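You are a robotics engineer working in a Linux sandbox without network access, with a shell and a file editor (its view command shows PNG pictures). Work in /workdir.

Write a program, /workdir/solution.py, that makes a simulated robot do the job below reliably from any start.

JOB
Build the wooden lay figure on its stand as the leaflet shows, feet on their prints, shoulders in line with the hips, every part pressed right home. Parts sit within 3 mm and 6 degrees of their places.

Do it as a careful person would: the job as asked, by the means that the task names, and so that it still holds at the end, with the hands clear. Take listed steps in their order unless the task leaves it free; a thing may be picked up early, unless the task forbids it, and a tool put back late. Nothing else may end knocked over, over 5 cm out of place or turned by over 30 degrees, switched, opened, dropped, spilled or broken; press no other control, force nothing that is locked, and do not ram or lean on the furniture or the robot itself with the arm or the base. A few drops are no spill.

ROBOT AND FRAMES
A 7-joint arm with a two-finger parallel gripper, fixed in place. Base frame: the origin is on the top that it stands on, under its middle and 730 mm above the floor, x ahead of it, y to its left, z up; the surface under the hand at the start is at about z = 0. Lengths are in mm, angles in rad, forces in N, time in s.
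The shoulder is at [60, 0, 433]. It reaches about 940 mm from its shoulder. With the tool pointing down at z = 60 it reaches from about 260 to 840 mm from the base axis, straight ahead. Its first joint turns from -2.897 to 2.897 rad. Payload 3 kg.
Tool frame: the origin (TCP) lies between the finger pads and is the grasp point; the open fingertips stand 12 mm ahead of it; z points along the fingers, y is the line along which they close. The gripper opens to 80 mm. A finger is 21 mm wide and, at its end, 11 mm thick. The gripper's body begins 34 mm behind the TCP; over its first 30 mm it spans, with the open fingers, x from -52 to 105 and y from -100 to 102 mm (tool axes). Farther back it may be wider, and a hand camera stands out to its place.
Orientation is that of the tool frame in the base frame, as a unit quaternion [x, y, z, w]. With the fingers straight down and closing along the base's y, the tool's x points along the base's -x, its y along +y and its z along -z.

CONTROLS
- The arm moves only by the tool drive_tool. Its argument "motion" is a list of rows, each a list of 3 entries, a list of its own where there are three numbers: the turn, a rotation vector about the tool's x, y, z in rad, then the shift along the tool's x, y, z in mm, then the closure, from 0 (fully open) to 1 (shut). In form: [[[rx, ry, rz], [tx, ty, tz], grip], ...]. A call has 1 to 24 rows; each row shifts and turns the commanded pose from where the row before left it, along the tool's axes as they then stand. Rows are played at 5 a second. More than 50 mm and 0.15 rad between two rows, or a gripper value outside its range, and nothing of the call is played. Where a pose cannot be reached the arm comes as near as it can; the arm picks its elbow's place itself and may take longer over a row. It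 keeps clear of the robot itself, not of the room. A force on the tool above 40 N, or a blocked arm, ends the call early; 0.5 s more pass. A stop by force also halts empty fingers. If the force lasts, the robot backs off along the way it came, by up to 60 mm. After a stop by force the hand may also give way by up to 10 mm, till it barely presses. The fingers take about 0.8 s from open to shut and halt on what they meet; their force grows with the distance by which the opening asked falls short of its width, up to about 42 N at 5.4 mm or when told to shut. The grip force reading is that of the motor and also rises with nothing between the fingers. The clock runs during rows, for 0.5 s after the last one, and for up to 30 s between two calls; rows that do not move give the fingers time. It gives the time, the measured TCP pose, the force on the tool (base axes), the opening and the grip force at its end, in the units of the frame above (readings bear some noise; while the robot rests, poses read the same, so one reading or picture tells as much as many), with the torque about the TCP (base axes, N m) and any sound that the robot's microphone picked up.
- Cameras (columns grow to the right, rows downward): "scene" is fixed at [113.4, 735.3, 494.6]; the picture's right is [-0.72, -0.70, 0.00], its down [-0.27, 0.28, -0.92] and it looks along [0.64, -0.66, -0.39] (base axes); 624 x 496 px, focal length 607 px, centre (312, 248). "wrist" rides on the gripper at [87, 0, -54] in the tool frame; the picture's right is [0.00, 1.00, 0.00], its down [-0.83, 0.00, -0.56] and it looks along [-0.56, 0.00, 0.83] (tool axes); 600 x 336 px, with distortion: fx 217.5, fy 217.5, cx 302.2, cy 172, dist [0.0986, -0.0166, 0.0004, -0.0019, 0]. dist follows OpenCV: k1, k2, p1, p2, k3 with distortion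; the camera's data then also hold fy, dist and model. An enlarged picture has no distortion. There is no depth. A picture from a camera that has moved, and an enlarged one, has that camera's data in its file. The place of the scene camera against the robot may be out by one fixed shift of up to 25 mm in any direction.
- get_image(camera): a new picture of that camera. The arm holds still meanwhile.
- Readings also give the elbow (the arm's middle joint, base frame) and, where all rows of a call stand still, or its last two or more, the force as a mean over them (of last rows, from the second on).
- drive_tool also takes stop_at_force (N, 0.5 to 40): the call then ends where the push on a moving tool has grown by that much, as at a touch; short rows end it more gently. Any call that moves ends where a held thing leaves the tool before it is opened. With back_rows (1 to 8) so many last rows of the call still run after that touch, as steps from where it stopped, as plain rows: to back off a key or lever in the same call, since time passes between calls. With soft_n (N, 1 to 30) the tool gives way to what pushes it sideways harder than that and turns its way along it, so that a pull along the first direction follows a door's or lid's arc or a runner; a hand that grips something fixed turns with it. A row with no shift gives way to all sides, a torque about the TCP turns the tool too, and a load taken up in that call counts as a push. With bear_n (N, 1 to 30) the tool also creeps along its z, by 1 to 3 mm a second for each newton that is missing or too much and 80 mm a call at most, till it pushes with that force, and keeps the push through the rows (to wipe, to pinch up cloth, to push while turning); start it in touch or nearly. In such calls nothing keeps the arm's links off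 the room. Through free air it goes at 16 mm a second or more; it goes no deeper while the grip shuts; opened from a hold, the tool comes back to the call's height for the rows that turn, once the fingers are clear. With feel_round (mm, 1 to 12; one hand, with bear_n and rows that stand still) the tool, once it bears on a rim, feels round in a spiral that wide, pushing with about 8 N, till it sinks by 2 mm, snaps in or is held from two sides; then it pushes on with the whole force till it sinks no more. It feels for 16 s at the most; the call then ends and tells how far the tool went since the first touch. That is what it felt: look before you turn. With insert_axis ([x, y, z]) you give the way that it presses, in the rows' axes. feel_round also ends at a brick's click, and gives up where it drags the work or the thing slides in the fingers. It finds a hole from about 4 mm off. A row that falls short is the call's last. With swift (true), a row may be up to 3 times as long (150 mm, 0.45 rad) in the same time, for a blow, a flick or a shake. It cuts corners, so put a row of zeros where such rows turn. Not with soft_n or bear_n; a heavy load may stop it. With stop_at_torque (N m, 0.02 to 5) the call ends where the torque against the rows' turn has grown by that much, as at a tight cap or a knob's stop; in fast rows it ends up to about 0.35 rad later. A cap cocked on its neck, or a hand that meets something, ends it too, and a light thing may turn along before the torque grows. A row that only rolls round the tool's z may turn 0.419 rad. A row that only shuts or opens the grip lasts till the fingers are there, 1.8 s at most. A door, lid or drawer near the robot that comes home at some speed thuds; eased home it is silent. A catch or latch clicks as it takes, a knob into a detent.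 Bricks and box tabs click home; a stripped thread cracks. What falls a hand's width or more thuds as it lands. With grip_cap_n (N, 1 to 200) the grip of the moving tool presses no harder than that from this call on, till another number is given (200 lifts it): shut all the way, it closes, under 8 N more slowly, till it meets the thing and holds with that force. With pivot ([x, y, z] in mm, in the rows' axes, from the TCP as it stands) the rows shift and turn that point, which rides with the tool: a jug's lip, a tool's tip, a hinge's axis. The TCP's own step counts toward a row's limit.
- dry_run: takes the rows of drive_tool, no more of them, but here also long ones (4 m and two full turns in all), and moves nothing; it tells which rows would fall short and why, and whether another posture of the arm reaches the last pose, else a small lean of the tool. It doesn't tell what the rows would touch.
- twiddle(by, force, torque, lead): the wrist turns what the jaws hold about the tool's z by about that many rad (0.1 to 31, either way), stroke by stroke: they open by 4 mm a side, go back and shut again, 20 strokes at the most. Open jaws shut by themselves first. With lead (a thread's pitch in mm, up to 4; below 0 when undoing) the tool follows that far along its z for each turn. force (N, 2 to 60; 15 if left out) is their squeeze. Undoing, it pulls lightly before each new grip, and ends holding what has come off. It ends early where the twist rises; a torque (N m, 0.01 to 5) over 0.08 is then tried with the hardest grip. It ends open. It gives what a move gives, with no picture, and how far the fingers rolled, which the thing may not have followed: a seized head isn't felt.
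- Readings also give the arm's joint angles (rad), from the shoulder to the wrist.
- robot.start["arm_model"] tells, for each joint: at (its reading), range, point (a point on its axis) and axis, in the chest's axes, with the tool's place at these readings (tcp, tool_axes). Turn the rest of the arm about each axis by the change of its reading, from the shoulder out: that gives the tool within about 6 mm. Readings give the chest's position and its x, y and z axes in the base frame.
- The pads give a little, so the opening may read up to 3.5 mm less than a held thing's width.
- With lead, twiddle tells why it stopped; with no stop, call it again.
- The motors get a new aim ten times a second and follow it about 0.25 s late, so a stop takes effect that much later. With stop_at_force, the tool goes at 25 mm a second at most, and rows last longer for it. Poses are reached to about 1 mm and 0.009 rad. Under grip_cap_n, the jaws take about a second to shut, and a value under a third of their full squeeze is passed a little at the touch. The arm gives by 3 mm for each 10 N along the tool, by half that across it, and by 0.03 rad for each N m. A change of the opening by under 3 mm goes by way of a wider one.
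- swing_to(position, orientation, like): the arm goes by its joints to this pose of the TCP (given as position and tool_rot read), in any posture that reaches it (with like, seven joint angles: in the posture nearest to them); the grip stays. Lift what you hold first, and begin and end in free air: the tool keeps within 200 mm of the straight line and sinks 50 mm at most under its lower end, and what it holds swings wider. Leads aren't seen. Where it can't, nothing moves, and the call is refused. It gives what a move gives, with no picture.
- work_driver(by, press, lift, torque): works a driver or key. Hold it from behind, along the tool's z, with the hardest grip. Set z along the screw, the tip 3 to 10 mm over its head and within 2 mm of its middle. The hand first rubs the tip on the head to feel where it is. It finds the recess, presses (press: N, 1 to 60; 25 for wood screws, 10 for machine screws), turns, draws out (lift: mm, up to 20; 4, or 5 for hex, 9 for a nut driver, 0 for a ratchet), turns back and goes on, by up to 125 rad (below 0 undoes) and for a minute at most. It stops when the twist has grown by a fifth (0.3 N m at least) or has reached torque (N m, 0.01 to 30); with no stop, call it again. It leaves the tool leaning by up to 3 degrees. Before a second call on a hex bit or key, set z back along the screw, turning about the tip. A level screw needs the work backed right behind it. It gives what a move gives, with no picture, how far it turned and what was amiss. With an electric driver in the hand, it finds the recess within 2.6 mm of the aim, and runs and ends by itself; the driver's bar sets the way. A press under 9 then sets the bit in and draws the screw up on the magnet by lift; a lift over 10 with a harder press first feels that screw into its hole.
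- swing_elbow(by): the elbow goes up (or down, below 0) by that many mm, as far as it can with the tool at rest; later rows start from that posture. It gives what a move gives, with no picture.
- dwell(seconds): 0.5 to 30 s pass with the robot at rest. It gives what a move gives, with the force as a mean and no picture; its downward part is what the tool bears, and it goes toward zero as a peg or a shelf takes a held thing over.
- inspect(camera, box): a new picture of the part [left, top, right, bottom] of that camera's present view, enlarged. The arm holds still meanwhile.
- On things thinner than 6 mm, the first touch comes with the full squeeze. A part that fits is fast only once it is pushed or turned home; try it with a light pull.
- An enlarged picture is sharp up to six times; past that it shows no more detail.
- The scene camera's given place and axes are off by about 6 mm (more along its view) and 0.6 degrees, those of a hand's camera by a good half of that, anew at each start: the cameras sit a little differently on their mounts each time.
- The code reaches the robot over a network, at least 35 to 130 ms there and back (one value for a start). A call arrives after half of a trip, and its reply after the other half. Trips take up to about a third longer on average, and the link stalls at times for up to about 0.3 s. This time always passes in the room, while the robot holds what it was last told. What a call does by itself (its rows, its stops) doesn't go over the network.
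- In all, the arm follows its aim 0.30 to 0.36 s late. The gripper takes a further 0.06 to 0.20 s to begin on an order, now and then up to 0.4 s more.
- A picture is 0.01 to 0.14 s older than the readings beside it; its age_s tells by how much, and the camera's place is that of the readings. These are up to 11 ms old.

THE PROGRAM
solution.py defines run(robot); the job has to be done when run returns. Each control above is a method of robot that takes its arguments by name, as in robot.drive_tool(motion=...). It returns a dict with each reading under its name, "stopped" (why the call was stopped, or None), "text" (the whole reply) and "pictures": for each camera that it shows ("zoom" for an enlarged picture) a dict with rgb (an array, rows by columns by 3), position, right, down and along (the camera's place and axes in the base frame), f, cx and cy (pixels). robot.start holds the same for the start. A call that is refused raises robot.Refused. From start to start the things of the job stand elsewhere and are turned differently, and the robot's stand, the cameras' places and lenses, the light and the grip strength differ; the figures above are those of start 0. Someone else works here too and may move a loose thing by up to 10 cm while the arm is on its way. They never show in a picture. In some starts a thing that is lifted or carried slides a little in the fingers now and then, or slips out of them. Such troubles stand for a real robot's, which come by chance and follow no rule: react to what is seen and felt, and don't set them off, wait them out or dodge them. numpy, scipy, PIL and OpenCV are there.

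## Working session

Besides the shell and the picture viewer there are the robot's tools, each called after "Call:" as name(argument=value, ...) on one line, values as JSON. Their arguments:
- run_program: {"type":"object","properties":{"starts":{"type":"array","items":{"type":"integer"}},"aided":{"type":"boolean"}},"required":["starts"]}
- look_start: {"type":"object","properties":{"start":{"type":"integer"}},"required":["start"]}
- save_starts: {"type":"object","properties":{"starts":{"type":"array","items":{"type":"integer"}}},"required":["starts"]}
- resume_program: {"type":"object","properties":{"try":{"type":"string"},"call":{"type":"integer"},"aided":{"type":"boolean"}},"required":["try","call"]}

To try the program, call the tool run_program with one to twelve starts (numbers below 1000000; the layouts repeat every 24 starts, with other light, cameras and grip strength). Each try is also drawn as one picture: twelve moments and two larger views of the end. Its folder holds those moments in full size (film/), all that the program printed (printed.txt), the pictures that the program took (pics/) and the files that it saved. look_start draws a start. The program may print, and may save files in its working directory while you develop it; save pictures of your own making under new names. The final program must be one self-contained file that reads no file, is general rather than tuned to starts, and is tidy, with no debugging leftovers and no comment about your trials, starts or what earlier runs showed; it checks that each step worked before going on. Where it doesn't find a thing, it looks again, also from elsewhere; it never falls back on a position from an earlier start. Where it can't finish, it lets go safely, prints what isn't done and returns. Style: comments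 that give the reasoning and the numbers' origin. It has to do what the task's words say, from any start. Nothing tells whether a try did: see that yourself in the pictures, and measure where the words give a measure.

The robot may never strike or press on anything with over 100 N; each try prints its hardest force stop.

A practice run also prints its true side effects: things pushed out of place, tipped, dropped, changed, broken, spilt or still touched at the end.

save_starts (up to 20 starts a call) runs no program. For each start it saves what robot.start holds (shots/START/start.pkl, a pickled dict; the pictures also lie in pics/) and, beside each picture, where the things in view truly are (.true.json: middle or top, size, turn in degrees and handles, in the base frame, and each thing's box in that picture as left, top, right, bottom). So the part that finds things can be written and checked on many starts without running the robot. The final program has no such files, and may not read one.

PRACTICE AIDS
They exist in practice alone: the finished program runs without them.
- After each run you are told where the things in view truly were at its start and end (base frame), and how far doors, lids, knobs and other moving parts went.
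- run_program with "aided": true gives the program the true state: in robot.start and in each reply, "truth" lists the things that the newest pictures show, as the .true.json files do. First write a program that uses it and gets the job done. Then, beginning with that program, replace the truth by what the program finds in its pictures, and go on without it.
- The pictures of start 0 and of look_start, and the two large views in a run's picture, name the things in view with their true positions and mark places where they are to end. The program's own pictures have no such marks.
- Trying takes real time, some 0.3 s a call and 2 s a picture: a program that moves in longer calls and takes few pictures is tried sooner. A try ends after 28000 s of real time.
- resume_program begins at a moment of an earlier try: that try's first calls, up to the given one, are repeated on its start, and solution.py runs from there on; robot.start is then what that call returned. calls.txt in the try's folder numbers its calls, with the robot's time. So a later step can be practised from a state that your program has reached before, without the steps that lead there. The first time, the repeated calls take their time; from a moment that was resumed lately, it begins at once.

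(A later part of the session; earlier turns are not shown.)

```bash
cd /workdir && cat src/i_plan.py
```

```text
# ---------------------------------------------------------------------------
# Choosing a grip with which a part can be both taken and put in its place.
# ---------------------------------------------------------------------------
def holds(part):
    """Where a part has two opposite faces for the pads: (pose with y along the closing line, width, cost)."""
    kind = part.kind
    if kind == "arm":
        found = [(shift(*SHOULDER) @ turn(a * EZ) @ DOWN, 17.6, 0) for a in circle(2)]
        cocking = 1.5 * (part.pose[2, 2] > 0.9)  # pulled by its limb, an upright arm may jam its peg in the slot
        # Farther from the peg, a slight turn in the fingers moves it more; held by its forearm, it tends to swivel.
        for a, b, share, width, cost in ((SHOULDER, ELBOW, 0.4, 15.2, 0.4), (SHOULDER, ELBOW, 0.6, 14.2, 0.6),
                                         (ELBOW, WRIST, 0.38, 12.9, 2)):
            along = shift(*a + share * (b - a)) @ swing(EZ, b - a)
            found += [(along @ turn(c * EZ), width, cost + cocking) for c in circle(12)]
        return found
    # The widest ring near the top (height, width, spin, cost), so that the squeeze has no slope to act on.
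    rings = {"foot": [(16.4, 15.1, a, 0) for a in circle(12)], "shin": [(40, 18, 0, 0)], "thigh": [(50, 22.8, 0, 0)],
             "pelvis": [(10, 32.8, 0, 0), (8, 52.2, np.pi / 2, 1)], "waist": [(8.5, 25.8, 0, 0)],
             "chest": [(27, 33.8, 0, 0), (39, 54.5, np.pi / 2, 1)], "neck": [(11, 13.4, 0, 0)],
             "head": [(20, 25.3, 0, 0)]}[kind]
    if kind != "head":  # the pin is a last resort: a short slide and the part is gone
        spins = circle(12)[:12 // LOOKALIKES.get(kind, 12)]
        rings += [(HEIGHT[kind] + 5, 5, a, 1.5) for a in spins]
    return [(shift(0, 0, z) @ turn(a * EZ) @ DOWN, width, cost) for z, width, a, cost in rings]


# Where on the pad the part is touched (x, z, cost): the nearer to its border, the sooner it is lost.
CONTACTS = sorted(((x, z, (x / 7) ** 2 + ((z - GROOVE) / 7) ** 2) for x in (0, -3, 3, -6, 6)
                   for z in (GROOVE, 5, 7, 8.5, 10, 11)), key=lambda contact: contact[2])


def outward(kind, pose_):
    """The way to leave by: an upright arm moves aside as it rises, so that its hand stays clear."""
    return EZ + pose_[:3, 0] if kind == "arm" and pose_[2, 2] > 0.9 else EZ


class Stop:
    """Where the hand holds a part at rest, with its ways in and out when empty and when laden."""

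    def __init__(self, place, tool, lift, opening, empty, laden, cost):
        self.place, self.tool, self.lift, self.opening = place, tool, lift, opening
        self.empty, self.laden, self.cost = empty, laden, cost


class Site:
    """The poses that a part has, or may be given, at one end of a move; each with a cost."""

    def __init__(self, world, part, places, costs=0.0, lift=5.0):
        self.kind, self.shape, self.places, self.lift = part.kind, part.shape, np.array(places), lift
        self.costs, self.shunned = np.broadcast_to(costs, len(places)), np.reshape(world.shunned, (-1, 4, 4))
        self.space, self.kinematics = world.space(without=[part]), world.robot.kinematics

    def leaning(self, grip):
        """The cost of each place with that grip, from the tool's attitude alone: best upright, with level pads."""
        tools = self.places @ grip
        down, askew = -tools[:, 2, 2], abs(tools[:, 2, 1])
        sane = (down > -0.2) & (askew < 0.55) & (self.space.height(tools[:, :3, 3] - 180 * tools[:, :3, 2]) > 60)
        return np.where(sane, self.costs + 1.2 * (1 - down) + 2 * askew, np.inf)

    def reach(self, grip, width):
        """Postures and costs for each place; inf where the arm can't get or the hand plainly has no room."""
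        tools, costs = self.places @ grip, self.leaning(grip)
        for k in np.flatnonzero(costs < np.inf):
            apart = inv(self.shunned) @ tools[k]
            tried = (norm(apart[:, :3, 3]) < 25) & (norm(rotvec(apart)) < 0.3)
            room = self.space.hand_gap(tools[k] @ shift(0, 0, -16), width + 8)
            costs[k] += 2.5 * tried.sum() if room > 0 else np.inf
        postures, strains = np.zeros((len(tools), 7)), np.full(len(tools), np.inf)
        far = norm(tools[:, :3, 3] - self.kinematics.points[0]) > 900
        tools[far] = tools[far] @ shift(0, 0, -10)  # at the end of the arm's reach, the fingertips may just do
        near_base = norm((tools[:, :3, 3] - 200 * tools[:, :3, 2] - self.kinematics.points[0])[:, :2]) < 270
        # Close to the base, a rolled forearm puts the wrist beside the tool instead of between it and the column.
        for twists, allowed in (([0], True), ([-2.4, -1.2, 1.2, 2.4], near_base)):
            left = np.repeat(np.flatnonzero((costs < np.inf) & (strains == np.inf) & allowed), len(twists))
            if len(left):
                q, strain = self.kinematics.solve(tools[left], twist=np.resize(twists, len(left)))
                room = self.space.link_gaps(q)
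                strain += np.where(room > 2, 0.5 * (len(twists) > 1) + np.maximum(1 - room / 20, 0), np.inf)
                order = np.argsort(-strain)  # the best is written last
                postures[left[order]], strains[left[order]] = q[order], strain[order]
        return postures, costs + strains

    def stop(self, grip, width, reach=None, limit=np.inf, least=TIGHT):
        """The cheapest clear way to hold the part here with that grip, if there is one that costs under `limit`."""
        best, load, (postures, costs) = None, apply(inv(grip), self.shape.sparse_skin), reach or self.reach(grip, width)
        for k in np.argsort(costs):
            tool, lifted = self.places[k] @ grip, shift(0, 0, self.lift) @ self.places[k] @ grip
            if costs[k] >= limit:
                break
            for opening, price in ((min(width + 16, FULLY_OPEN), 0), (width + 8, 0.4)):
                gap = min(self.space.hand_gap(*hand) for hand in ((tool, opening), (tool, width), (lifted, width)))
                cost = costs[k] + price + 1.5 * max(0, 1 - gap / 8) ** 2
                if gap < least or cost >= limit:
                    continue
                (q,), (strain,) = self.kinematics.solve(tool, postures[k])
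                if strain == np.inf:
                    break
                laden = self.space.way_out(lifted, q, width, load, outward(self.kind, self.places[k]))
                empty = laden and self.space.plus(apply(self.places[k], self.shape.skin)).way_out(tool, q, opening)
                if empty:
                    best, limit = Stop(self.places[k], tool, self.lift, opening, empty, laden, cost), cost - 0.1
                    break
        return best


class Move:
    """The cheapest grip for taking a part from one site to another; `cost` is inf if none is under `limit`."""

    def __init__(self, part, source, target, limit, tilts=(12, 24, 35, 45, 57, 70, 90, 105, 120), skews=(14, 28, 42)):
        """The hand is tried at these tilts about the closing line, in degrees either way. In a corner the fingers may
        also have to come askew; closing, they turn the light part to suit them."""
        self.part, self.cost, self.limit = part, np.inf, limit
        axes = (EX, -EX, EZ, -EZ) if part.kind in LOOKALIKES else (EX, -EX)
        skews = [(np.eye(4), 0.0)] + [(turn(np.radians(a) * axis), 1.5 + a / 15) for a in skews for axis in axes]
        queue, ticket = [], itertools.count()
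        for (hold, width, cost), tilt in itertools.product(holds(part), np.radians([0, *np.kron(tilts, [1, -1])])):
            final = hold @ turn(tilt * EY)
            leaving = target.leaning(final).min()
            for skew, price in skews if leaving < np.inf else []:
                first = hold @ skew @ turn(tilt * EY)
                # Askew, the part spans more of a pad's 20 mm.
                wide = (width + 20 * np.sqrt(1 - min(skew[1, 1], 1) ** 2)) / skew[1, 1]
                queue.append((cost + price + source.leaning(first).min() + leaving, next(ticket),
                              (first, final, wide, width, cost + price), None))
        # Best first: a grip is looked at more closely only while it may still beat the best one so far.
        heapq.heapify(queue)
        reaches = {}
        while queue and queue[0][0] < self.limit:
            _, _, option, detail = heapq.heappop(queue)
            first, final, wide, width, cost = option
            if detail:
                self.consider(source, target, *option, *detail)
            elif wide < FULLY_OPEN - 8 and (taking := source.reach(first, wide))[1].min() < np.inf:
                if final.tobytes() not in reaches:
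                    reaches[final.tobytes()] = target.reach(final, width)
                leaving = reaches[final.tobytes()]
                for x, z, price in CONTACTS:
                    heapq.heappush(queue, (cost + price + taking[1].min() + leaving[1].min(), next(ticket), option,
                                           (np.array([x, 0, z]), price, taking, leaving)))

    def consider(self, source, target, first, final, wide, width, cost, contact, price, taking, leaving):
        first, final, cost = first @ shift(*-contact), final @ shift(*-contact), cost + price
        # The rest of the part has to stay 0.8 mm clear of the fingers, but for a slight bulge beside the touch.
        bulge = 0.2 if self.part.kind == "foot" else 0.5  # fingertips that reach a foot's heel twist it
        if gaps_to_hand(*apply(inv(final), self.part.shape.skin).T, width + 2 * (0.8 + bulge)).min() < 0.8:
            return
        take = source.stop(first, wide, taking, self.limit - cost - leaving[1].min())
        leave = take and target.stop(final, width, leaving, self.limit - cost - take.cost)
        if leave:
            self.first, self.final, self.width, self.contact = first, final, width, contact
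            self.take, self.leave = take, leave
            self.cost = cost + take.cost + leave.cost
            self.limit = self.cost - 0.25  # a slightly better one isn't worth the search


def source_of(world, part, headings=24):
    racked = part.kind == "arm" and apply(inv(world.bench), part.pose[:3, 3])[2] > RACK_TOP[2, 3] - 10
    return Site(world, part, part.twins(headings), lift=PEG_LENGTH + 5 if racked else 5)


def homes_of(world, part):
    places = np.concatenate([Part(part.kind, world.stand @ home).twins(24) for home in world.due()[1]])
    return Site(world, part, places, lift=entered(part.kind) + 7)  # with its bore or peg 4 mm clear of the figure


def restings(kind):
    """How a part may be left on the mat: (attitude, height above the mat, cost)."""
    if kind == "arm":
        # One that lies on its edge can't be turned to suit the figure. Let go of at a slant, it topples onto its back.
        return [(lie, 0, 0) for lie in lies(kind)[:2]] + [
            (turn(slant * EX) @ lie, 8, 0.5) for lie in lies(kind)[2:] for slant in (-0.4, 0.4)]
    # So low down the hand has no room to turn a foot by a full quarter, but from 25 degrees it topples onto its sole.
    slants = [(turn(0.44 * axis), 0, 0.5) for axis in (EY, -EY, -EX) if kind == "foot"]
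    return [(np.eye(4), 0, 0)] + slants + [(twin, 0, 2) for lie in lies(kind)[1:] for twin in Part(kind, lie).twins(2)]


def parking_for(world, part):
    """Free spots on the mat within easy reach: upright if that can be done, else lying."""
    spots = apply(world.bench, grid(*map(np.arange, MAT_LOW + 45, MAT_HIGH - 40, (15, 15)), [MAT_LEVEL]))
    space = world.space(without=[part])
    tall = cKDTree(space.columns.T[space.columns[2] > spots[0, 2] + 5, :2])
    room = np.minimum(tall.query(spots[:, :2])[0], 110)
    # The arm is nimblest about 500 mm out, and the hand needs 150 mm from the figure to lean any way.
    worth = room - 0.3 * abs(norm(spots[:, :2]) - 500) - np.maximum(170 - norm(spots - world.stand[:3, 3]), 0)
    worth[norm(spots - part.middle()) < 40] -= 100  # its present place has been found wanting
    worth[room < part.shape.radius + 8] = -np.inf
    places, costs = [], []
    for rank in range(2):
        spot = spots[np.argmax(worth)]
        worth[norm(spots - spot) < 70] -= 100
        for attitude, height, cost in restings(part.kind):
            lowest = apply(attitude, part.shape.corners)[:, 2].min()
            resting = shift(*-apply(attitude, part.shape.centre)[:2], height - lowest) @ attitude
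            places += [shift(*spot) @ turn(a * EZ) @ resting for a in circle(8)]
            costs += [0.4 * rank + cost] * 8
    return Site(world, part, places, costs)


def homing(world, part, limit):
    return Move(part, source_of(world, part), homes_of(world, part), limit)


def parking(world, part, limit):
    return Move(part, source_of(world, part), parking_for(world, part), limit)


def prising(world, part, limit):
    """Parking out of a tight corner: the search takes finer steps, and the light leaflet may nearly be brushed."""
    bold = copy(world)
    bold.margins = {**world.margins, LEAFLET: 1.5}
    return Move(part, source_of(bold, part, 72), parking_for(world, part), limit, range(4, 100, 4), range(5, 45, 5))


def toe_touch(space, foot):
    """How to set the shut fingertips 3 mm over a foot's toe: (tool pose, way out), or None."""
    # The hand leans toward the figure's front, or at most a quarter turn from it, so that one edge of the tips touches.
    leans = grid(np.radians([25, 32, 40, 48, 56, 65]), np.radians(np.arange(-75, 76, 15)), [1, -1])
    tools = np.array([foot @ shift(*TOE + 3 * EZ) @ turn(way * EZ) @ turn(-lean * EX) @ turn(side * np.pi / 2 * EZ)
                      @ DOWN @ shift(*-TIP_EDGE * [-side, 1, 1]) for lean, way, side in leans])
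    postures, strains = space.kinematics.solve(tools)
    costs = np.where(space.link_gaps(postures) > 5, strains + abs(leans[:, :2]).sum(1), np.inf)
    for k in np.argsort(costs)[:np.isfinite(costs).sum()]:
        if space.hand_gap(tools[k], 0) > 2 and (out := space.way_out(tools[k], postures[k], 0)):
            return tools[k], out
    return None


def after(world, move):
    """The world as it will be once the part is parked, and that part."""
    later, parked = copy(world), Part(move.part.kind, move.leave.place)
    later.loose = [parked if part is move.part else part for part in world.loose]
    return later, parked
```

```bash
cd /workdir && cat src/j_job.py
```

```text
# ---------------------------------------------------------------------------
# The job.
# ---------------------------------------------------------------------------
IN_HAND = (3, 0.7, 3, 0.06, 0.15, 0.06)  # the pads centre a part, but it may slide and swivel between them
EASY, HARD, DESPERATE = 4.0, 7.0, 13.0  # limits for a Move's cost
UNLATCHED = ("pelvis", "arm")  # these only rest in their places; all other joints latch with a snap
NOTHING_TO_MEASURE = ValueError, IndexError, cv2.error  # what comes of a picture that shows none of what it should
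MOST_SETBACKS, MOST_PARKINGS, MOST_RESEATINGS = 25, 5, 2  # in all, for each kind of part, and for each place


class Builder:
    def __init__(self, controls):
        self.robot = Robot(controls)
        self.world = World(self.robot)
        self.move = None  # the one by which the held part was taken
        self.calibrated = self.surveyed = self.looked_ahead = self.finished = False
        self.setbacks = self.setbacks_at_grip = 0
        self.parked, self.reseated = Counter(), Counter()
        self.toe_checks = {4, 6, 9, 13}  # counts of parts: after the shins, the thighs, the chest and the head

    def work(self):
        while not self.finished and self.setbacks < MOST_SETBACKS:
            try:
                self.advance()
            except (Trouble, self.robot.controls.Refused, *NOTHING_TO_MEASURE) as trouble:
                print(f"Setback: {trouble}.")
                self.setbacks, self.surveyed = self.setbacks + 1, False

    def advance(self):
        """Do the next thing that the state of the work calls for."""
        world = self.world
        if self.robot.opening < 1.5:  # even a pin reads 3 mm
            world.held = None
        if not self.calibrated:
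            world.find_stand()
            world.calibrate_wrist()
            self.calibrated = True
        elif not self.surveyed:
            if world.leaflet is None:
                world.find_leaflet()
            world.survey()
            if not world.scene_aligned:
                world.align_scene()
            self.surveyed = True
        elif world.held:
            self.deliver()
        elif self.can_mend():
            self.reseat(*world.amiss)
        elif self.open_joints() > 0 and len(world.built) in self.toe_checks:
            self.toe_checks.remove(len(world.built))
            self.latch_feet()
        elif world.due()[0]:
            self.fetch(self.clear_ahead() or self.choose())
        else:
            self.look_over()

    def can_mend(self):
        return self.world.amiss and self.reseated[self.world.amiss[1].tobytes()] < MOST_RESEATINGS

    def open_joints(self):
        """How many of the figure's joints have not been heard to latch, or have been heard to come loose."""
        return sum(kind not in UNLATCHED for kind, _ in self.world.built) - self.robot.latched

    def latch_feet(self):
        """A shin's snap may pop its foot loose. No push from above latches that again, but a touch on the toe does."""
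        world, robot, space = self.world, self.robot, self.world.space()
        for _, home in world.built[:2]:
            plan = self.open_joints() > 0 and toe_touch(space, world.stand @ home)
            if plan:
                over, out = plan
                world.step_clear(space)
                robot.open_to(0)
                world.travel(space, *out)
                robot.feel_to(over, 8)
                robot.settle(over, np.zeros(3), 0.7)
                robot.drive(shift(0, 0, -5) @ over, 1, stop_at_force=2)  # a hard push would twist the foot
                robot.feel_to(over)
                robot.feel_to(out[0], 8)

    def look_over(self):
        """The last check. If a joint is still open, it may be the head's, which gets another push."""
        world = self.world
        world.review()
        if world.due()[0]:
            raise Trouble(f"the {world.due()[0]} has come off")
        if not self.can_mend() and self.open_joints() > 0:
            kind, (home,) = STEPS[-1]
            world.amiss = Part(kind, world.stand @ home), home
        self.finished = not self.can_mend()

    def clear_ahead(self):
        """A move that brings forward a part which the finished figure would put out of reach, or None."""
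        world, later = self.world, copy(self.world)
        if self.looked_ahead or world.due()[0] in ("foot", "shin"):  # so far the figure is lower than a loose thigh
            return None
        for kind, homes in STEPS:
            parts = [part for part in later.loose if part.kind == kind]
            for part in parts if kind != world.due()[0] and not self.parked[kind] else []:
                trapped = all(plan(later, part, EASY).cost == np.inf for plan in (homing, parking))
                if trapped and (move := parking(world, part, EASY)).cost < np.inf:
                    return move
            if parts:
                later.built = later.built + [(kind, home) for home in homes]
                later.loose = [part for part in later.loose if part.kind != kind]
        self.looked_ahead = True
        return None

    def choose(self):
        """The next move toward the leaflet's next step."""
        world, kind = self.world, self.world.due()[0]
        parts, may_park = [part for part in world.loose if part.kind == kind], self.parked[kind] < MOST_PARKINGS
        if not parts:
            raise Trouble(f"no {kind} is to be seen")
        # The harder of a pair goes first, so that it has the choice of places.
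        for direct in sorted((homing(world, part, HARD) for part in parts), key=lambda move: -move.cost):
            if direct.cost > EASY and may_park:  # laid down in the open, it may be taken in a better way
                limit = min(direct.cost - 1.5, HARD)
                move = parking(world, direct.part, limit)
                if move.cost < limit and (direct.cost == np.inf or homing(*after(world, move), limit).cost < limit):
                    return move
            if direct.cost < np.inf:
                return direct
        neighbours = [other for other in world.loose if other.kind != kind and not self.parked[other.kind]
                      and any(norm(other.middle() - part.middle()) < 70 + part.shape.radius for part in parts)]
        for plan, candidates, limit in ((parking, neighbours, HARD), (parking, parts * may_park, DESPERATE),
                                        (homing, parts, DESPERATE), (prising, parts * may_park, DESPERATE)):
            for part in candidates:
                if (move := plan(world, part, limit)).cost < np.inf:
                    return move
        raise Trouble(f"the {kind} can't be gripped")

    def grip(self, move):
        world, robot, part, take = self.world, self.robot, move.part, move.take
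        space = world.space()
        world.step_clear(space)
        robot.open_to(take.opening)
        world.shunned.append(take.tool)  # till it has worked
        world.travel(space, *take.empty)
        world.check_parts()
        robot.feel_to(shift(*25 * unit((take.empty[0] - take.tool)[:3, 3])) @ take.tool, 10)
        tool = world.refit(part).pose @ inv(part.pose) @ take.tool
        robot.feel_to(tool)
        robot.settle(tool, move.contact, 0.7)
        robot.open_to(0)
        if not max(move.width - 5, 1.5) < robot.opening < take.opening - 6:
            found = robot.opening
            robot.open_to(take.opening)
            raise Trouble(f"the fingers closed to {found} mm on the {part.kind} of {move.width} mm")
        world.shunned.pop()
        world.loose.remove(part)
        world.held = Part(part.kind, inv(move.final), IN_HAND, move.contact)
        self.move, self.setbacks_at_grip = move, self.setbacks

    def fetch(self, move):
        world, robot = self.world, self.robot
        self.grip(move)
        gripped = robot.tool
        if not robot.drive(shift(0, 0, move.take.lift) @ gripped, 3, stop_at_force=TOUCH):
            robot.drive(gripped, 2, stop_at_force=4)  # pulling on would drag along whatever holds it
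            world.loose.append(move.part)
            world.shunned.append(move.take.tool)
            self.let_go(move.take)
            raise Trouble(f"the {move.part.kind} is caught")
        robot.feel_to(move.take.laden[0], 10)

    def measure(self, at_figure=False):
        """Find how the part sits in the fingers; at the figure, also where that stands as the cameras see it."""
        world, robot, held, pinch = self.world, self.robot, self.world.held, self.move.contact
        views = world.close_views(apply(robot.tool, held.middle()) - 8 * EZ * at_figure,
                                  held.shape.radius + (28 if at_figure else 15))
        others = world.fixtures() + world.loose

        def fitted(start, searches):
            part = Part(held.kind, start, IN_HAND, pinch)
            fit([part], [copy(view) for view in views], searches, others, SCENE_SLACK)  # a fit moves its views
            return part

        part = fitted(held.pose, (3, 1.5, 0.8))
        if part.support < max(0.6, held.support - 0.1):  # it may have slid, rolled or swivelled: search, then refine
            for scatter in np.repeat([1.7, 0.6], [70, 15]):
                nudge = shift(*pinch) @ step(scatter * world.chance.normal(0, IN_HAND) * [1, 0, 1, 1, 1, 0.5])
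                other = fitted(nudge @ shift(*-pinch) @ (held if scatter > 1 else part).pose, (4, 2, 0.8))
                part = other if other.support > part.support + 0.02 else part
        if at_figure:
            figure = world.figure((2, 2, 0.5, 0.002, 0.002, 0.01))
            fit([part, figure], views, (4, 2, 1.2, 0.7), world.surroundings() + world.loose, SCENE_SLACK)
            if figure.support > 0.35:
                world.stand = levelled(figure.pose)
            elif figure.seen > 25:
                raise Trouble("the figure isn't where it was")
        if part.support < 0.45:
            raise Dangling(f"the {held.kind} can't be made out in the fingers")
        world.held = part

    def deliver(self):
        """Mount the held part if it is due and the grip allows. After two setbacks with it, a fresh grip is best."""
        world, move = self.world, self.move
        world.step_clear(world.space())
        try:
            if self.setbacks < self.setbacks_at_grip + 2:
                self.measure()
                # Once measured in the fingers, the part needs 1 mm less allowance than the plan gave it.
                stop = move.part.kind == world.due()[0] and homes_of(world, world.held).stop(
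                    inv(world.held.pose), move.width, limit=HARD, least=TIGHT - 1)
                if stop:
                    return self.mount(stop)
        except Dangling:  # carried about in a survey, it would drop just anywhere
            self.set_down()
            raise
        self.set_down()
        if norm((move.leave.place - world.stand)[:2, 3]) < 2 * SHOULDER_X:  # it was bound for the figure
            world.shunned.append(move.leave.tool)
            raise Trouble(f"the {move.part.kind} needs another grip")

    def tool_over(self, seat, height):
        """The tool's pose with the held part at that height over a seat on the stand."""
        return self.world.stand @ shift(0, 0, height) @ seat @ inv(self.world.held.pose)

    def height_over(self, seat):
        return (inv(self.world.stand @ seat) @ self.robot.tool @ self.world.held.pose)[2, 3]

    def hover(self, seat, height):
        """Bring the part over its seat, till pictures of both show it within 0.6 mm: a third of what a pin catches."""
        robot = self.robot
        robot.feel_to(self.tool_over(seat, height + 2))
        for _ in range(3):
            self.measure(at_figure=True)
            mouth, goal = self.world.held.pose[:3, 3], self.tool_over(seat, height)
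            miss = apply(goal, mouth) - apply(robot.tool, mouth)
            if norm(miss[:2]) < 0.6 and norm(rotvec(inv(goal) @ robot.tool)) < 0.03:
                return
            robot.feel_to(goal, 3)
            robot.settle(goal, mouth)
            if norm(miss[:2]) < 1.5:
                return

    def press(self, seat, aside=(0, 0, 0)):
        """Push the part down on its seat; True if it snapped home.

        On top of its pin it gets little force, on a tight stretch of the way much, and at home twice what latches a
        joint, or twice that again while there is no snap. An arm gets less: it tips the figure and turns in the pads.
        """
        robot, kind, before = self.robot, self.world.held.kind, self.robot.latched
        on_top, on_the_way, at_home = (2.5, 8, 2) if kind == "arm" else (4, 24, 6)  # N
        robot.drive(shift(*aside) @ self.tool_over(seat, -1), 1.2, stop_at_force=4)
        for _ in range(14):
            above, done = self.height_over(seat), kind in UNLATCHED or robot.latched > before
            wanted = on_top if above > entered(kind) else on_the_way if above > 2 else at_home * (2 - done)
            if robot.force[2] > wanted:
                break
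            robot.bear(wanted + 1)
        if robot.force[2] > 5:
            robot.bear(4)
        return robot.latched > before and above < 2.5

    def mount(self, stop):
        world, robot, kind = self.world, self.robot, self.world.held.kind
        seat = inv(world.stand) @ stop.place
        world.travel(world.space(), *stop.laden)
        self.measure()
        for aside in np.r_[np.zeros((2, 3)), ring(1.6, 1.6, 0, 5)]:  # twice as aimed, then round about
            self.hover(seat, stop.lift)
            if self.press(seat, aside):
                break
            if self.height_over(seat) < entered(kind):  # without a snap, it may only have slid up between the fingers
                with suppress(Trouble):
                    self.measure()
                if self.height_over(seat) < entered(kind):
                    break  # never pull at a part that is in: the pelvis would come off the legs
            robot.drive(self.tool_over(seat, stop.lift), 2)
        else:
            world.shunned.append(stop.tool)
            raise Trouble(f"the {kind} didn't go home")
        self.leave_on(min(world.due()[1], key=lambda home: norm((home - seat)[:3, 3])), stop)

    def reseat(self, part, home):
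        """Grip a part of the figure that isn't quite home, turn it into line and press it down again."""
        world, robot = self.world, self.robot
        self.reseated[home.tobytes()] += 1
        whole, world.built = world.built, [entry for entry in world.built if entry[1] is not home]
        site = Site(world, part, part.twins(24), lift=0)
        move = Move(part, site, site, HARD)
        try:
            if move.cost < np.inf:
                world.loose.append(part)
                self.grip(move)
                now = inv(world.stand) @ robot.tool @ world.held.pose
                seat = min(Part(part.kind, home).twins(360), key=lambda seat: norm((seat - now)[:3, :3].ravel()))
                self.press(seat)
                self.leave_on(home, move.take)
        finally:  # whatever happens, the hand must not pull at the figure
            if world.held:
                self.let_go(move.take)
            if part in world.loose:
                world.loose.remove(part)
            if move.cost == np.inf:
                world.built = whole

    def let_go(self, stop):
        self.world.held = None
        self.robot.open_to(stop.opening)
        self.robot.feel_to(shift(*(stop.empty[0] - stop.tool)[:3, 3]) @ self.robot.tool, 8)

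    def leave_on(self, home, stop):
        """Let go of the part on the figure, and see that it stays in its place."""
        world, kind, count = self.world, self.world.held.kind, len(self.world.built)
        world.built.append((kind, home))
        self.let_go(stop)
        shape = SHAPES[kind]
        world.judge(world.close_views(apply(world.stand @ home, shape.centre), shape.radius + 25), count)
        if len(world.built) == count:
            raise Trouble(f"the {kind} didn't stay in its place")
        if world.amiss:
            world.review()

    def set_down(self):
        """Leave the held part on a free spot or, failing that, where it came from."""
        world, robot, held = self.world, self.robot, self.world.held
        stop = parking_for(world, held).stop(inv(held.pose), self.move.width) or self.move.take
        world.travel(world.space(), *stop.laden)
        # It may have slid since it was last seen, so the whole way down is felt.
        robot.drive(shift(0, 0, stop.lift) @ stop.tool, 5, stop_at_force=4)
        if not robot.stopped:
            robot.drive(shift(0, 0, -1.5) @ stop.tool, 1.5, stop_at_force=4)
        world.loose.append(Part(held.kind, stop.place))
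        self.parked[held.kind] += 1
        self.surveyed = stop.place[2, 2] > 0.99  # if it isn't standing, it may roll or topple
        self.let_go(stop)

    def stand_down(self):
        """Leave nothing in the hand and the hand clear, and tell what isn't done."""
        world, robot = self.world, self.robot
        if world.held:
            try:
                self.set_down()
            except (Trouble, robot.controls.Refused):  # lower it onto whatever lies below
                robot.drive(shift(0, 0, -robot.tool[2, 3]) @ robot.tool, 5, stop_at_force=3)
                world.held = None
                robot.open_to(min(robot.opening + 12, FULLY_OPEN))
        if world.bench is not None:
            with suppress(Trouble, robot.controls.Refused):
                world.look_round(apply(world.stand, [150 * EZ]), 400, 1, on_table=False)  # well back from the figure
        if world.wanted():
            print(f"Not done: {', '.join(world.wanted())} not on the figure.")
        elif world.amiss:
            print(f"Not done: the {world.amiss[0].kind} may not be right home.")
        elif not self.finished:
            print("Not done: the figure could not be checked.")
        else:
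            print("The figure is built" + (", but a joint wasn't heard to latch." if self.open_joints() > 0 else "."))


def run(robot):
    builder = Builder(robot)
    try:
        builder.work()
    finally:
        builder.stand_down()
```

```bash
cd /workdir && cat src/h_world.py
```

```text
# ---------------------------------------------------------------------------
# What stands where, and how to go and look.
# ---------------------------------------------------------------------------
SCENE_SLACK = {"scene": (1.0, 1.0, 1.0, 1e-3, 1e-3, 1e-3)}  # how far the two cameras may disagree


@cache
def figure_shape(built):
    lofts = [(apply(np.frombuffer(place).reshape(4, 4), rings), stuff)
             for kind, place in built for rings, stuff in SHAPES[kind].lofts]
    return Shape(PRINTS.lofts + DISC.lofts + lofts)


class World:
    def __init__(self, robot):
        self.robot, self.chance = robot, np.random.default_rng(0)
        self.bench = self.stand = self.leaflet = self.held = None
        self.table = np.array([MAT_LOW - 400, MAT_HIGH + 40.0])  # in the bench's frame, till its edges are seen
        self.built = []    # (kind, home on the stand) of the parts that are on the figure
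        self.amiss = None  # (part, home) for one of them that isn't quite home
        self.loose, self.strays, self.scene_aligned = None, [], False
        self.shunned = []  # tool poses at which something went wrong
        # Big things are sampled more coarsely and get a margin for that. From its columns the robot keeps 20 mm.
        self.margins = {DISC: 1.0, RACK: 1.0, PLATE: 3.0, COLUMNS: 19.0, LEAFLET: 7.0}

    def fixtures(self):
        """All but the loose parts, as bodies."""
        return self.surroundings() + [Body(shape, self.stand, FIXED) for shape in (DISC, PRINTS)] + [
            Part(kind, self.stand @ home) for kind, home in self.built]

    def surroundings(self):
        things = ((RACK, self.bench), (PLATE, np.eye(4)), (COLUMNS, np.eye(4)), (LEAFLET, self.leaflet))
        return [Body(shape, where, FIXED) for shape, where in things if where is not None]

    def in_hand(self):
        return [self.held] if self.held else []

    def floor(self, points):
        """The level of the disc, the mat or the table under points in the bench's frame."""
        on_disc = norm((points - apply(inv(self.bench), self.stand[:3, 3]))[..., :2]) < 57
        return np.where(on_disc, 0, np.where(on_mat(points), MAT_LEVEL, TABLE_LEVEL))

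    def space(self, without=()):
        bodies = [b for b in self.fixtures() + (self.loose or []) if b not in without]
        clouds = [(apply(b.pose, b.shape.skin), self.margins.get(b.shape, 0.0)) for b in bodies]
        clouds += [(apply(self.bench, np.r_[MAT_RIM, STUDS.skin]), -1.0)] + [(points, 2.0) for points in self.strays]
        if self.leaflet is None:  # it may stand anywhere behind the mat
            wall = apply(LEAFLET_LEAN, grid(np.arange(-500, 501, 12), [0], np.arange(0, 310, 12)))
            clouds.append((apply(self.bench, wall + [0, MAT_LOW[1] - 5, TABLE_LEVEL]), 7.0))
        if self.loose is None:  # so may the parts, up to the height of the arms on their rack
            lid = grid(np.arange(-420, 421, 14), np.arange(-260, 261, 14), [RACK_TOP[2, 3] + 10])
            clouds.append((apply(self.bench, lid), 7.0))
        # The room is unknown beyond the leaflet's back and the table's far end: keep out of there.
        heights = np.arange(0, 600, 20)
        fence = np.r_[grid(np.arange(-500, 501, 20), [MAT_LOW[1] - 270], heights),
                      grid([MAT_HIGH[0] + 170], np.arange(-420, 301, 20), heights)]
        return Space(self.robot.kinematics, self.bench, clouds + [(apply(self.bench, fence), 10.0)])

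    def load(self):
        return None if self.held is None else apply(self.held.pose, self.held.shape.sparse_skin)

    def step_clear(self, space, first=None):
        """Move straight out into the open, unless the hand is there already."""
        robot = self.robot
        if not space.in_the_open(robot.tool, robot.opening, self.load(), slack=4):
            out = space.way_out(robot.tool, robot.q, robot.opening, self.load(), first)
            robot.feel_to(out[0] if out else shift(*(40 * unit(EZ - robot.tool[:3, 2]))) @ robot.tool, 10)

    def travel(self, space, goal, q):
        robot, load = self.robot, self.load()
        self.step_clear(space)
        end, stops = (goal, q), space.route(robot.q, q, robot.opening, load)
        if stops is None:  # either end may lie in a pocket between things, which only a straight move gets through
            start, end = (space.way_out(*pocket, robot.opening, load, room=FAR - 5) or pocket
                          for pocket in ((robot.tool, robot.q), end))
            stops = space.route(start[1], end[1], robot.opening, load)
            if stops is None:
                raise Trouble("there is no clear way for the arm")
            robot.feel_to(start[0], 10)
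        for stop in stops:
            if self.held or robot.kinematics.leeway(stop) < CRAMPED:
                robot.glide(stop)
            elif stop is not stops[-1]:
                robot.swing_joints(stop)
        cramped = robot.kinematics.leeway(end[1]) < CRAMPED
        if not cramped:
            robot.swing(*end)
        if cramped or end[0] is not goal:
            robot.feel_to(goal)

    def viewpoints(self, space, targets, distance, blockers):
        """Random clear poses that aim the wrist camera at a target: (pose, posture, cost, targets in sight)."""
        robot, count = self.robot, 320
        aims = targets[self.chance.integers(len(targets), size=count)]
        # Far out the tool has to lean outward, and close in toward the base, to be within reach.
        outward = np.cross(unit(aims * [1, 1, 0]), EZ) * np.interp(norm(aims[:, :2]), [200, 400, 700, 900],
                                                                   [-0.4, 0, 0, 0.5])[:, None]
        lean = outward + self.chance.normal(0, [0.25, 0.25, 0], (count, 3))
        tools = turn(lean) @ turn(np.outer(self.chance.uniform(0, 2 * np.pi, count), EZ)) @ DOWN
        sights = unit(self.chance.uniform([-0.4, -0.45, 1], [0.4, 0.25, 1], (count, 3)))  # above the fingers
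        reach = apply(robot.mount, sights * distance * self.chance.uniform(0.9, 1.25, (count, 1)))
        tools[:, :3, 3] = aims - (tools[:, :3, :3] @ reach[..., None])[..., 0]
        postures, strain = robot.kinematics.solve(tools)
        easy, found = np.isfinite(strain) & (robot.kinematics.leeway(postures) > CRAMPED), []
        for k in np.flatnonzero(easy & (space.link_gaps(postures) > ROOMY + 5)):
            if not space.in_the_open(tools[k], robot.opening, self.load(), slack=-3):
                continue
            view = View("wrist", robot.lenses["wrist"], tools[k] @ robot.mount, tools[k], robot.opening)
            seen = view.shows(view.project(targets), 12)
            held = [(part.shape, part.place_in(view)) for part in self.in_hand()]
            seen[seen] = ~hidden(view, targets[seen], hand_blockers(view) + held + blockers)
            found.append((tools[k], postures[k], strain[k] + norm(lean[k]), seen))
        return found

    def look_round(self, targets, distance, count, half=None, on_table=True, calibrating=False):
        """Pictures of the targets from `count` places, chosen to tell the most about where they are."""
        robot, space = self.robot, self.space()
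        self.step_clear(space)
        blockers = [(b.shape, b.pose) for b in self.fixtures() + (self.loose or [])]
        options = []
        for tool, q, cost, seen in self.viewpoints(space, targets, distance, blockers):
            eye = tool @ robot.mount
            rays = targets - eye[:3, 3]
            if on_table:  # against the wooden floor a part hardly shows
                worth = seen * np.where(self.over_table(eye[:3, 3], rays), 1, 0.15)
            else:
                worth = seen * 1.0
            # How the picture of each target moves with the target, and with the camera on its mount.
            across = (np.eye(3) - unit(rays)[:, None] * unit(rays)[..., None]) * (
                worth * distance / norm(rays))[:, None, None]
            if calibrating:
                turning = np.cross(rays[:, None], eye[:3, :3].T).swapaxes(1, 2) / distance
                across = np.concatenate([across, across @ eye[:3, :3], across @ turning], 2)
            options.append((tool, q, cost, across.swapaxes(1, 2) @ across))
        chosen, known = [], 0.02 * np.eye(9 if calibrating else 3)
        for _ in range(min(count, len(options))):
            visited = [robot.q] + [option[1] for option in chosen]
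            gains = [np.linalg.slogdet(known + info)[1].mean() - 0.1 * cost - 0.03 * abs(q - visited).max(1).min()
                     for _, q, cost, info in options]
            chosen.append(options.pop(int(np.argmax(gains))))
            known = known + chosen[-1][3]
        views = []
        while chosen:
            tool, q, _, _ = chosen.pop(int(np.argmin([abs(option[1] - robot.q).sum() for option in chosen])))
            try:
                self.travel(space, tool, q)
            except Trouble:
                if robot.stopped:
                    raise
                continue  # the other pictures will have to do
            views.append(robot.look(None if half is None else targets.mean(0), half))
        if not views:
            raise Trouble("there is no place to look from")
        return views

    def over_table(self, eye, rays):
        """Which rays end on the table."""
        ends = eye + rays * (self.bench[2, 3] + TABLE_LEVEL - eye[2]) / np.minimum(rays[..., 2:], -1e-3)
        local = apply(inv(self.bench), ends)[..., :2]
        return ((local > self.table[0]) & (local < self.table[1])).all(-1)

    def figure(self, doubt, count=None):
        """The stand and the first `count` of the parts built on it, as one body."""
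        built = tuple((kind, home.tobytes()) for kind, home in self.built[:count])
        return Body(figure_shape(built), self.stand, doubt)

    def find_stand(self):
        """Look for the stand from where the hand is; failing that, from higher up and facing other ways."""
        robot = self.robot
        for roll in (None, None, -0.8, -2.4, 0.8, -3.3, 1.8):
            if roll is not None:
                robot.swing_joints(np.r_[robot.q[:6], roll])
            middle = spot_stand(robot.look(), robot.tool[:3, 3], 650)
            if middle is not None:
                views = [robot.look(middle, 75)]
                disc = best_fit(DISC, [shift(*middle)], views, (12, 6, 3), FLAT)
                stand = best_fit(PRINTS, [shift(*disc.pose[:3, 3]) @ turn(a * EZ) for a in circle(18)], views,
                                 (4, 2, 1), (2, 2, *FLAT[2:]))
                if stand.support > 0.45:
                    self.bench = self.stand = stand.pose
                    return
            if robot.tool[2, 3] < 400:
                robot.drive(shift(0, 0, 420 - robot.tool[2, 3]) @ robot.tool, 40)
        raise Trouble("the stand is nowhere to be seen")

    def calibrate_wrist(self):
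        """Find the camera's true place on the hand from pictures of the stand's prints."""
        views = self.look_round(self.bench[None, :3, 3] + [0, 0, 10], 205, 6, half=55, calibrating=True)
        stand = self.figure((8, 8, 2, 0.003, 0.003, 0.05))
        first = fit([stand], views, (9, 5), cameras={"wrist": (4, 4, 4, 0.01, 0.01, 0.01)})["wrist"]
        stand.shape = PRINTS
        second = fit([stand], views, (3, 1.5, 0.8, 0.5), cameras={"wrist": (3, 3, 3, 0.01, 0.01, 0.01)})["wrist"]
        if stand.support < 0.55:
            raise Trouble("the stand's prints don't fit the pictures")
        self.robot.mount = self.robot.mount @ first @ second
        self.bench = self.stand = levelled(stand.pose)

    def find_leaflet(self):
        wall = apply(LEAFLET_LEAN, grid(np.arange(-320, 321, 80), [0], [50, 220])) + [0, MAT_LOW[1] - 45, TABLE_LEVEL]
        self.leaflet = find_leaflet(self.look_round(apply(self.bench, wall), 380, 3, on_table=False), self.bench)

    def wanted(self):
        """The kinds of the parts that should be lying about."""
        kinds = [kind for kind, homes in STEPS for _ in homes]
        for kind in [kind for kind, _ in self.built] + [part.kind for part in self.in_hand()]:
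            kinds.remove(kind)
        return kinds

    def survey(self):
        """Find all the loose parts: from all round, then from nearby where in doubt."""
        for reach in (45, 160):  # how far beyond the mat to search
            low, high = np.maximum(MAT_LOW - reach, self.table[0]), np.minimum(MAT_HIGH + reach, self.table[1])
            targets = apply(self.bench, grid(*map(np.arange, low, high, (40, 40)), [TABLE_LEVEL + 20]))
            covered = [b.shape.inside(apply(inv(b.pose), targets), 5) for b in self.fixtures()]
            views = self.look_round(targets[~np.any(covered, 0)], 280, 10)
            self.check_bench(views)
            self.table = table_edges(views, self.bench, self.table)
            if self.built:
                views += self.review()
            region = np.r_[low - 60, TABLE_LEVEL - 3], np.r_[high + 60, RACK_TOP[2, 3]]
            self.identify(views, region)
            doubts = [part.middle() for part in self.loose if not part.sure]
            if len(self.loose) < len(self.wanted()):
                doubts += [points.mean(0) for points in self.strays[:4]]
            for point in doubts:
                views += self.look_round(point[None], 200, 3, half=60)
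            if doubts:
                self.identify(views, region)
            if len(self.loose) == len(self.wanted()):
                return

    def identify(self, views, region):
        (kind, homes), wanted = self.due(), self.wanted()
        expected = [part for part in self.loose or [] if part.sure and part.kind != "arm"]
        expected += [Part("arm", self.bench @ slot) for slot in RACK_SLOTS]
        expected += [Part(kind, self.stand @ home @ shift(0, 0, 2)) for home in homes]  # one dropped onto its pin
        self.loose, self.strays = Finder(views, self).find(wanted, [p for p in expected if p.kind in wanted], *region)
        for part, home in itertools.product(list(self.loose), homes):
            if part.kind == kind and self.is_on(part, home):
                self.loose.remove(part)
                self.built.append((kind, home))
                self.amiss = part, home

    def is_on(self, part, home):
        """Whether at least 3 mm of the pin or peg is in its hole."""
        local = inv(self.stand @ home) @ part.pose
        return norm(local[:2, 3]) < 3 and -3 < local[2, 3] < entered(part.kind) and local[2, 2] > 0.95

    def check_bench(self, views):
        """The bench and the stand are loose too: measure them anew, and search for the stand if it has gone."""
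        others = self.surroundings() + self.in_hand()
        figure = self.figure(FLAT)
        fit([figure], views, (8, 4, 2), others)
        for view in views:
            middle = spot_stand(view, self.stand[:3, 3], 130) if figure.support < 0.55 else None
            if middle is not None:
                starts = [shift(*middle[:2], self.stand[2, 3]) @ turn(a * EZ) @ turn(heading(self.stand) * EZ)
                          for a in np.linspace(-1.3, 1.3, 7)]
                figure = best_fit(figure.shape, [figure.pose] + starts, nearest_views(views, middle, 5),
                                  (10, 5, 3, 2), FLAT, others)
        if figure.support < 0.35:
            raise Trouble("the stand isn't to be seen")
        carried = figure.pose @ inv(self.stand) @ self.bench
        bench = best_fit(Shape(MAT.lofts + RACK.lofts, gap=2), [self.bench, carried], views, (10, 5, 2.5), FLAT)
        self.stand = levelled(figure.pose)
        if bench.support > 0.45:
            self.bench = levelled(bench.pose)

    def review(self):
        """Look the whole figure over and judge each of its parts. Returns the wrist camera's views."""
        top = max(home[2, 3] + HEIGHT.get(kind, 0) for kind, home in self.built)
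        targets = apply(self.stand, np.concatenate([ring(35, 35, z, 6) for z in np.linspace(10, top, 4)]))
        views = self.look_round(targets, 200 + top / 4, 3, half=top / 2 + 45, on_table=False)
        heights = np.arange(35, top + 35, 90) if self.scene_aligned else []
        sides = [self.robot.look(apply(self.stand, z * EZ), 58, "scene") for z in heights]
        self.judge(views + sides, 0)
        if self.amiss:  # make sure from nearer, before handling the figure again
            part, home = self.amiss
            near = self.look_round(part.middle() + ring(30, 30, 0, 6), 190, 3, part.shape.radius + 25, on_table=False)
            self.judge(views + sides + near, 0)
            if self.amiss and self.amiss[1] is not home:
                self.amiss = None
        return views

    def judge(self, views, first):
        """Fit the built parts from the `first` on, each by itself. Strike off those that are gone; note one amiss."""
        base, entries = self.figure((1.5, 1.5, 0.7, 0.002, 0.002, 0.01), first), self.built[first:]
        parts = [Part(kind, self.stand @ home, (1.5, 1.5, 3, 0.02, 0.02, 0.1 if kind in LOOKALIKES else 1e-4))
                 for kind, home in entries]
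        fit([base] + parts, views, (5, 2.5, 1.5, 1), self.surroundings() + self.loose + self.in_hand(), SCENE_SLACK)
        # Three quarters of the job's 3 mm and 6 degrees; the rest is left for the measurement's error. Bare feet are
        # held to less, since each press on the legs may turn them farther.
        most_shift, most_turn = 2.25, np.radians(4.5 if len(self.built) > 2 else 2.5)
        self.built, self.amiss = self.built[:first], None
        for part, (kind, home) in zip(parts, entries):
            # A part that is hard to make out must still be there if it bears one that is plain to see.
            bears = kind != "arm" and any(other.support > 0.5 and up[2, 3] > home[2, 3] and abs(up - home)[0, 3] < 20
                                          for other, (_, up) in zip(parts, entries))
            if part.support > 0.35 or part.seen < 25 or bears:
                self.built.append((kind, home))
                off = unstep(inv(base.pose @ home) @ part.pose)
                if not self.amiss and part.support > 0.45 and (norm(off[:3]) > most_shift or norm(off[3:]) > most_turn):
                    self.amiss = part, home

    def align_scene(self):
        """Find the scene camera's true place from the things that the wrist camera has measured."""
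        robot = self.robot
        views = [robot.look(camera="scene"), robot.look(self.stand[:3, 3], 170, "scene")]
        things = [self.figure(FIXED), Body(MAT, self.bench, FIXED), Body(RACK, self.bench, FIXED)]
        things += [Part(part.kind, part.pose, (0.4, 0.4, 0.4, 1e-5, 1e-5, 1e-5)) for part in self.loose if part.sure]
        slide = slide_onto(views[1], things, 55)  # 25 mm, 6 mm more and 0.6 degrees, the last two taken twice
        for view in views:
            view.eye = shift(*-slide) @ view.eye
        fit(things, views, (9, 6, 4, 2.5, 1.5), cameras={"scene": (25, 25, 25, 0.015, 0.015, 0.015)})
        self.scene_aligned = np.median([thing.support for thing in things if thing.seen > 20] or [0]) > 0.45
        if self.scene_aligned:
            robot.scene_eye = views[0].eye

    def close_views(self, point, half):
        """Enlarged pictures from where the hand is, and from the side if the scene camera can be trusted."""
        cameras = ["wrist", "scene"] if self.scene_aligned else ["wrist"]
        return [self.robot.look(point, half, camera) for camera in cameras]

    def check_parts(self):
        """Someone may have moved a part: its outline then frames the bare mat."""
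        view = self.robot.look()
        wood = evidence(view, self)
        for part in self.loose:
            inside = wood[view.draw(part.shape, part.pose, (LIGHT, DARK)) > 0]
            if inside.sum() < -0.4 * len(inside) - 15:
                raise Trouble(f"the {part.kind} is no longer where it was")

    def refit(self, part):
        """A resting part, measured again from close by."""
        seen = Part(part.kind, part.pose, (3, 3, 0.5, 0.03, 0.03, 0.1))
        others = self.fixtures() + [other for other in self.loose if other is not part]
        fit([seen], [self.robot.look(part.middle(), part.shape.radius + 15)], (3, 1.5, 0.8), others)
        if seen.support < 0.4 or not seen.like(part, 3.5):
            raise Trouble(f"the {part.kind} isn't as it was seen")
        return seen

    def due(self):
        """The kind of part that the leaflet asks for next, and its free places."""
        for kind, homes in STEPS:
            free = [home for home in homes if not any(home is taken for _, taken in self.built)]
            if free:
                return kind, free
        return None, []
```

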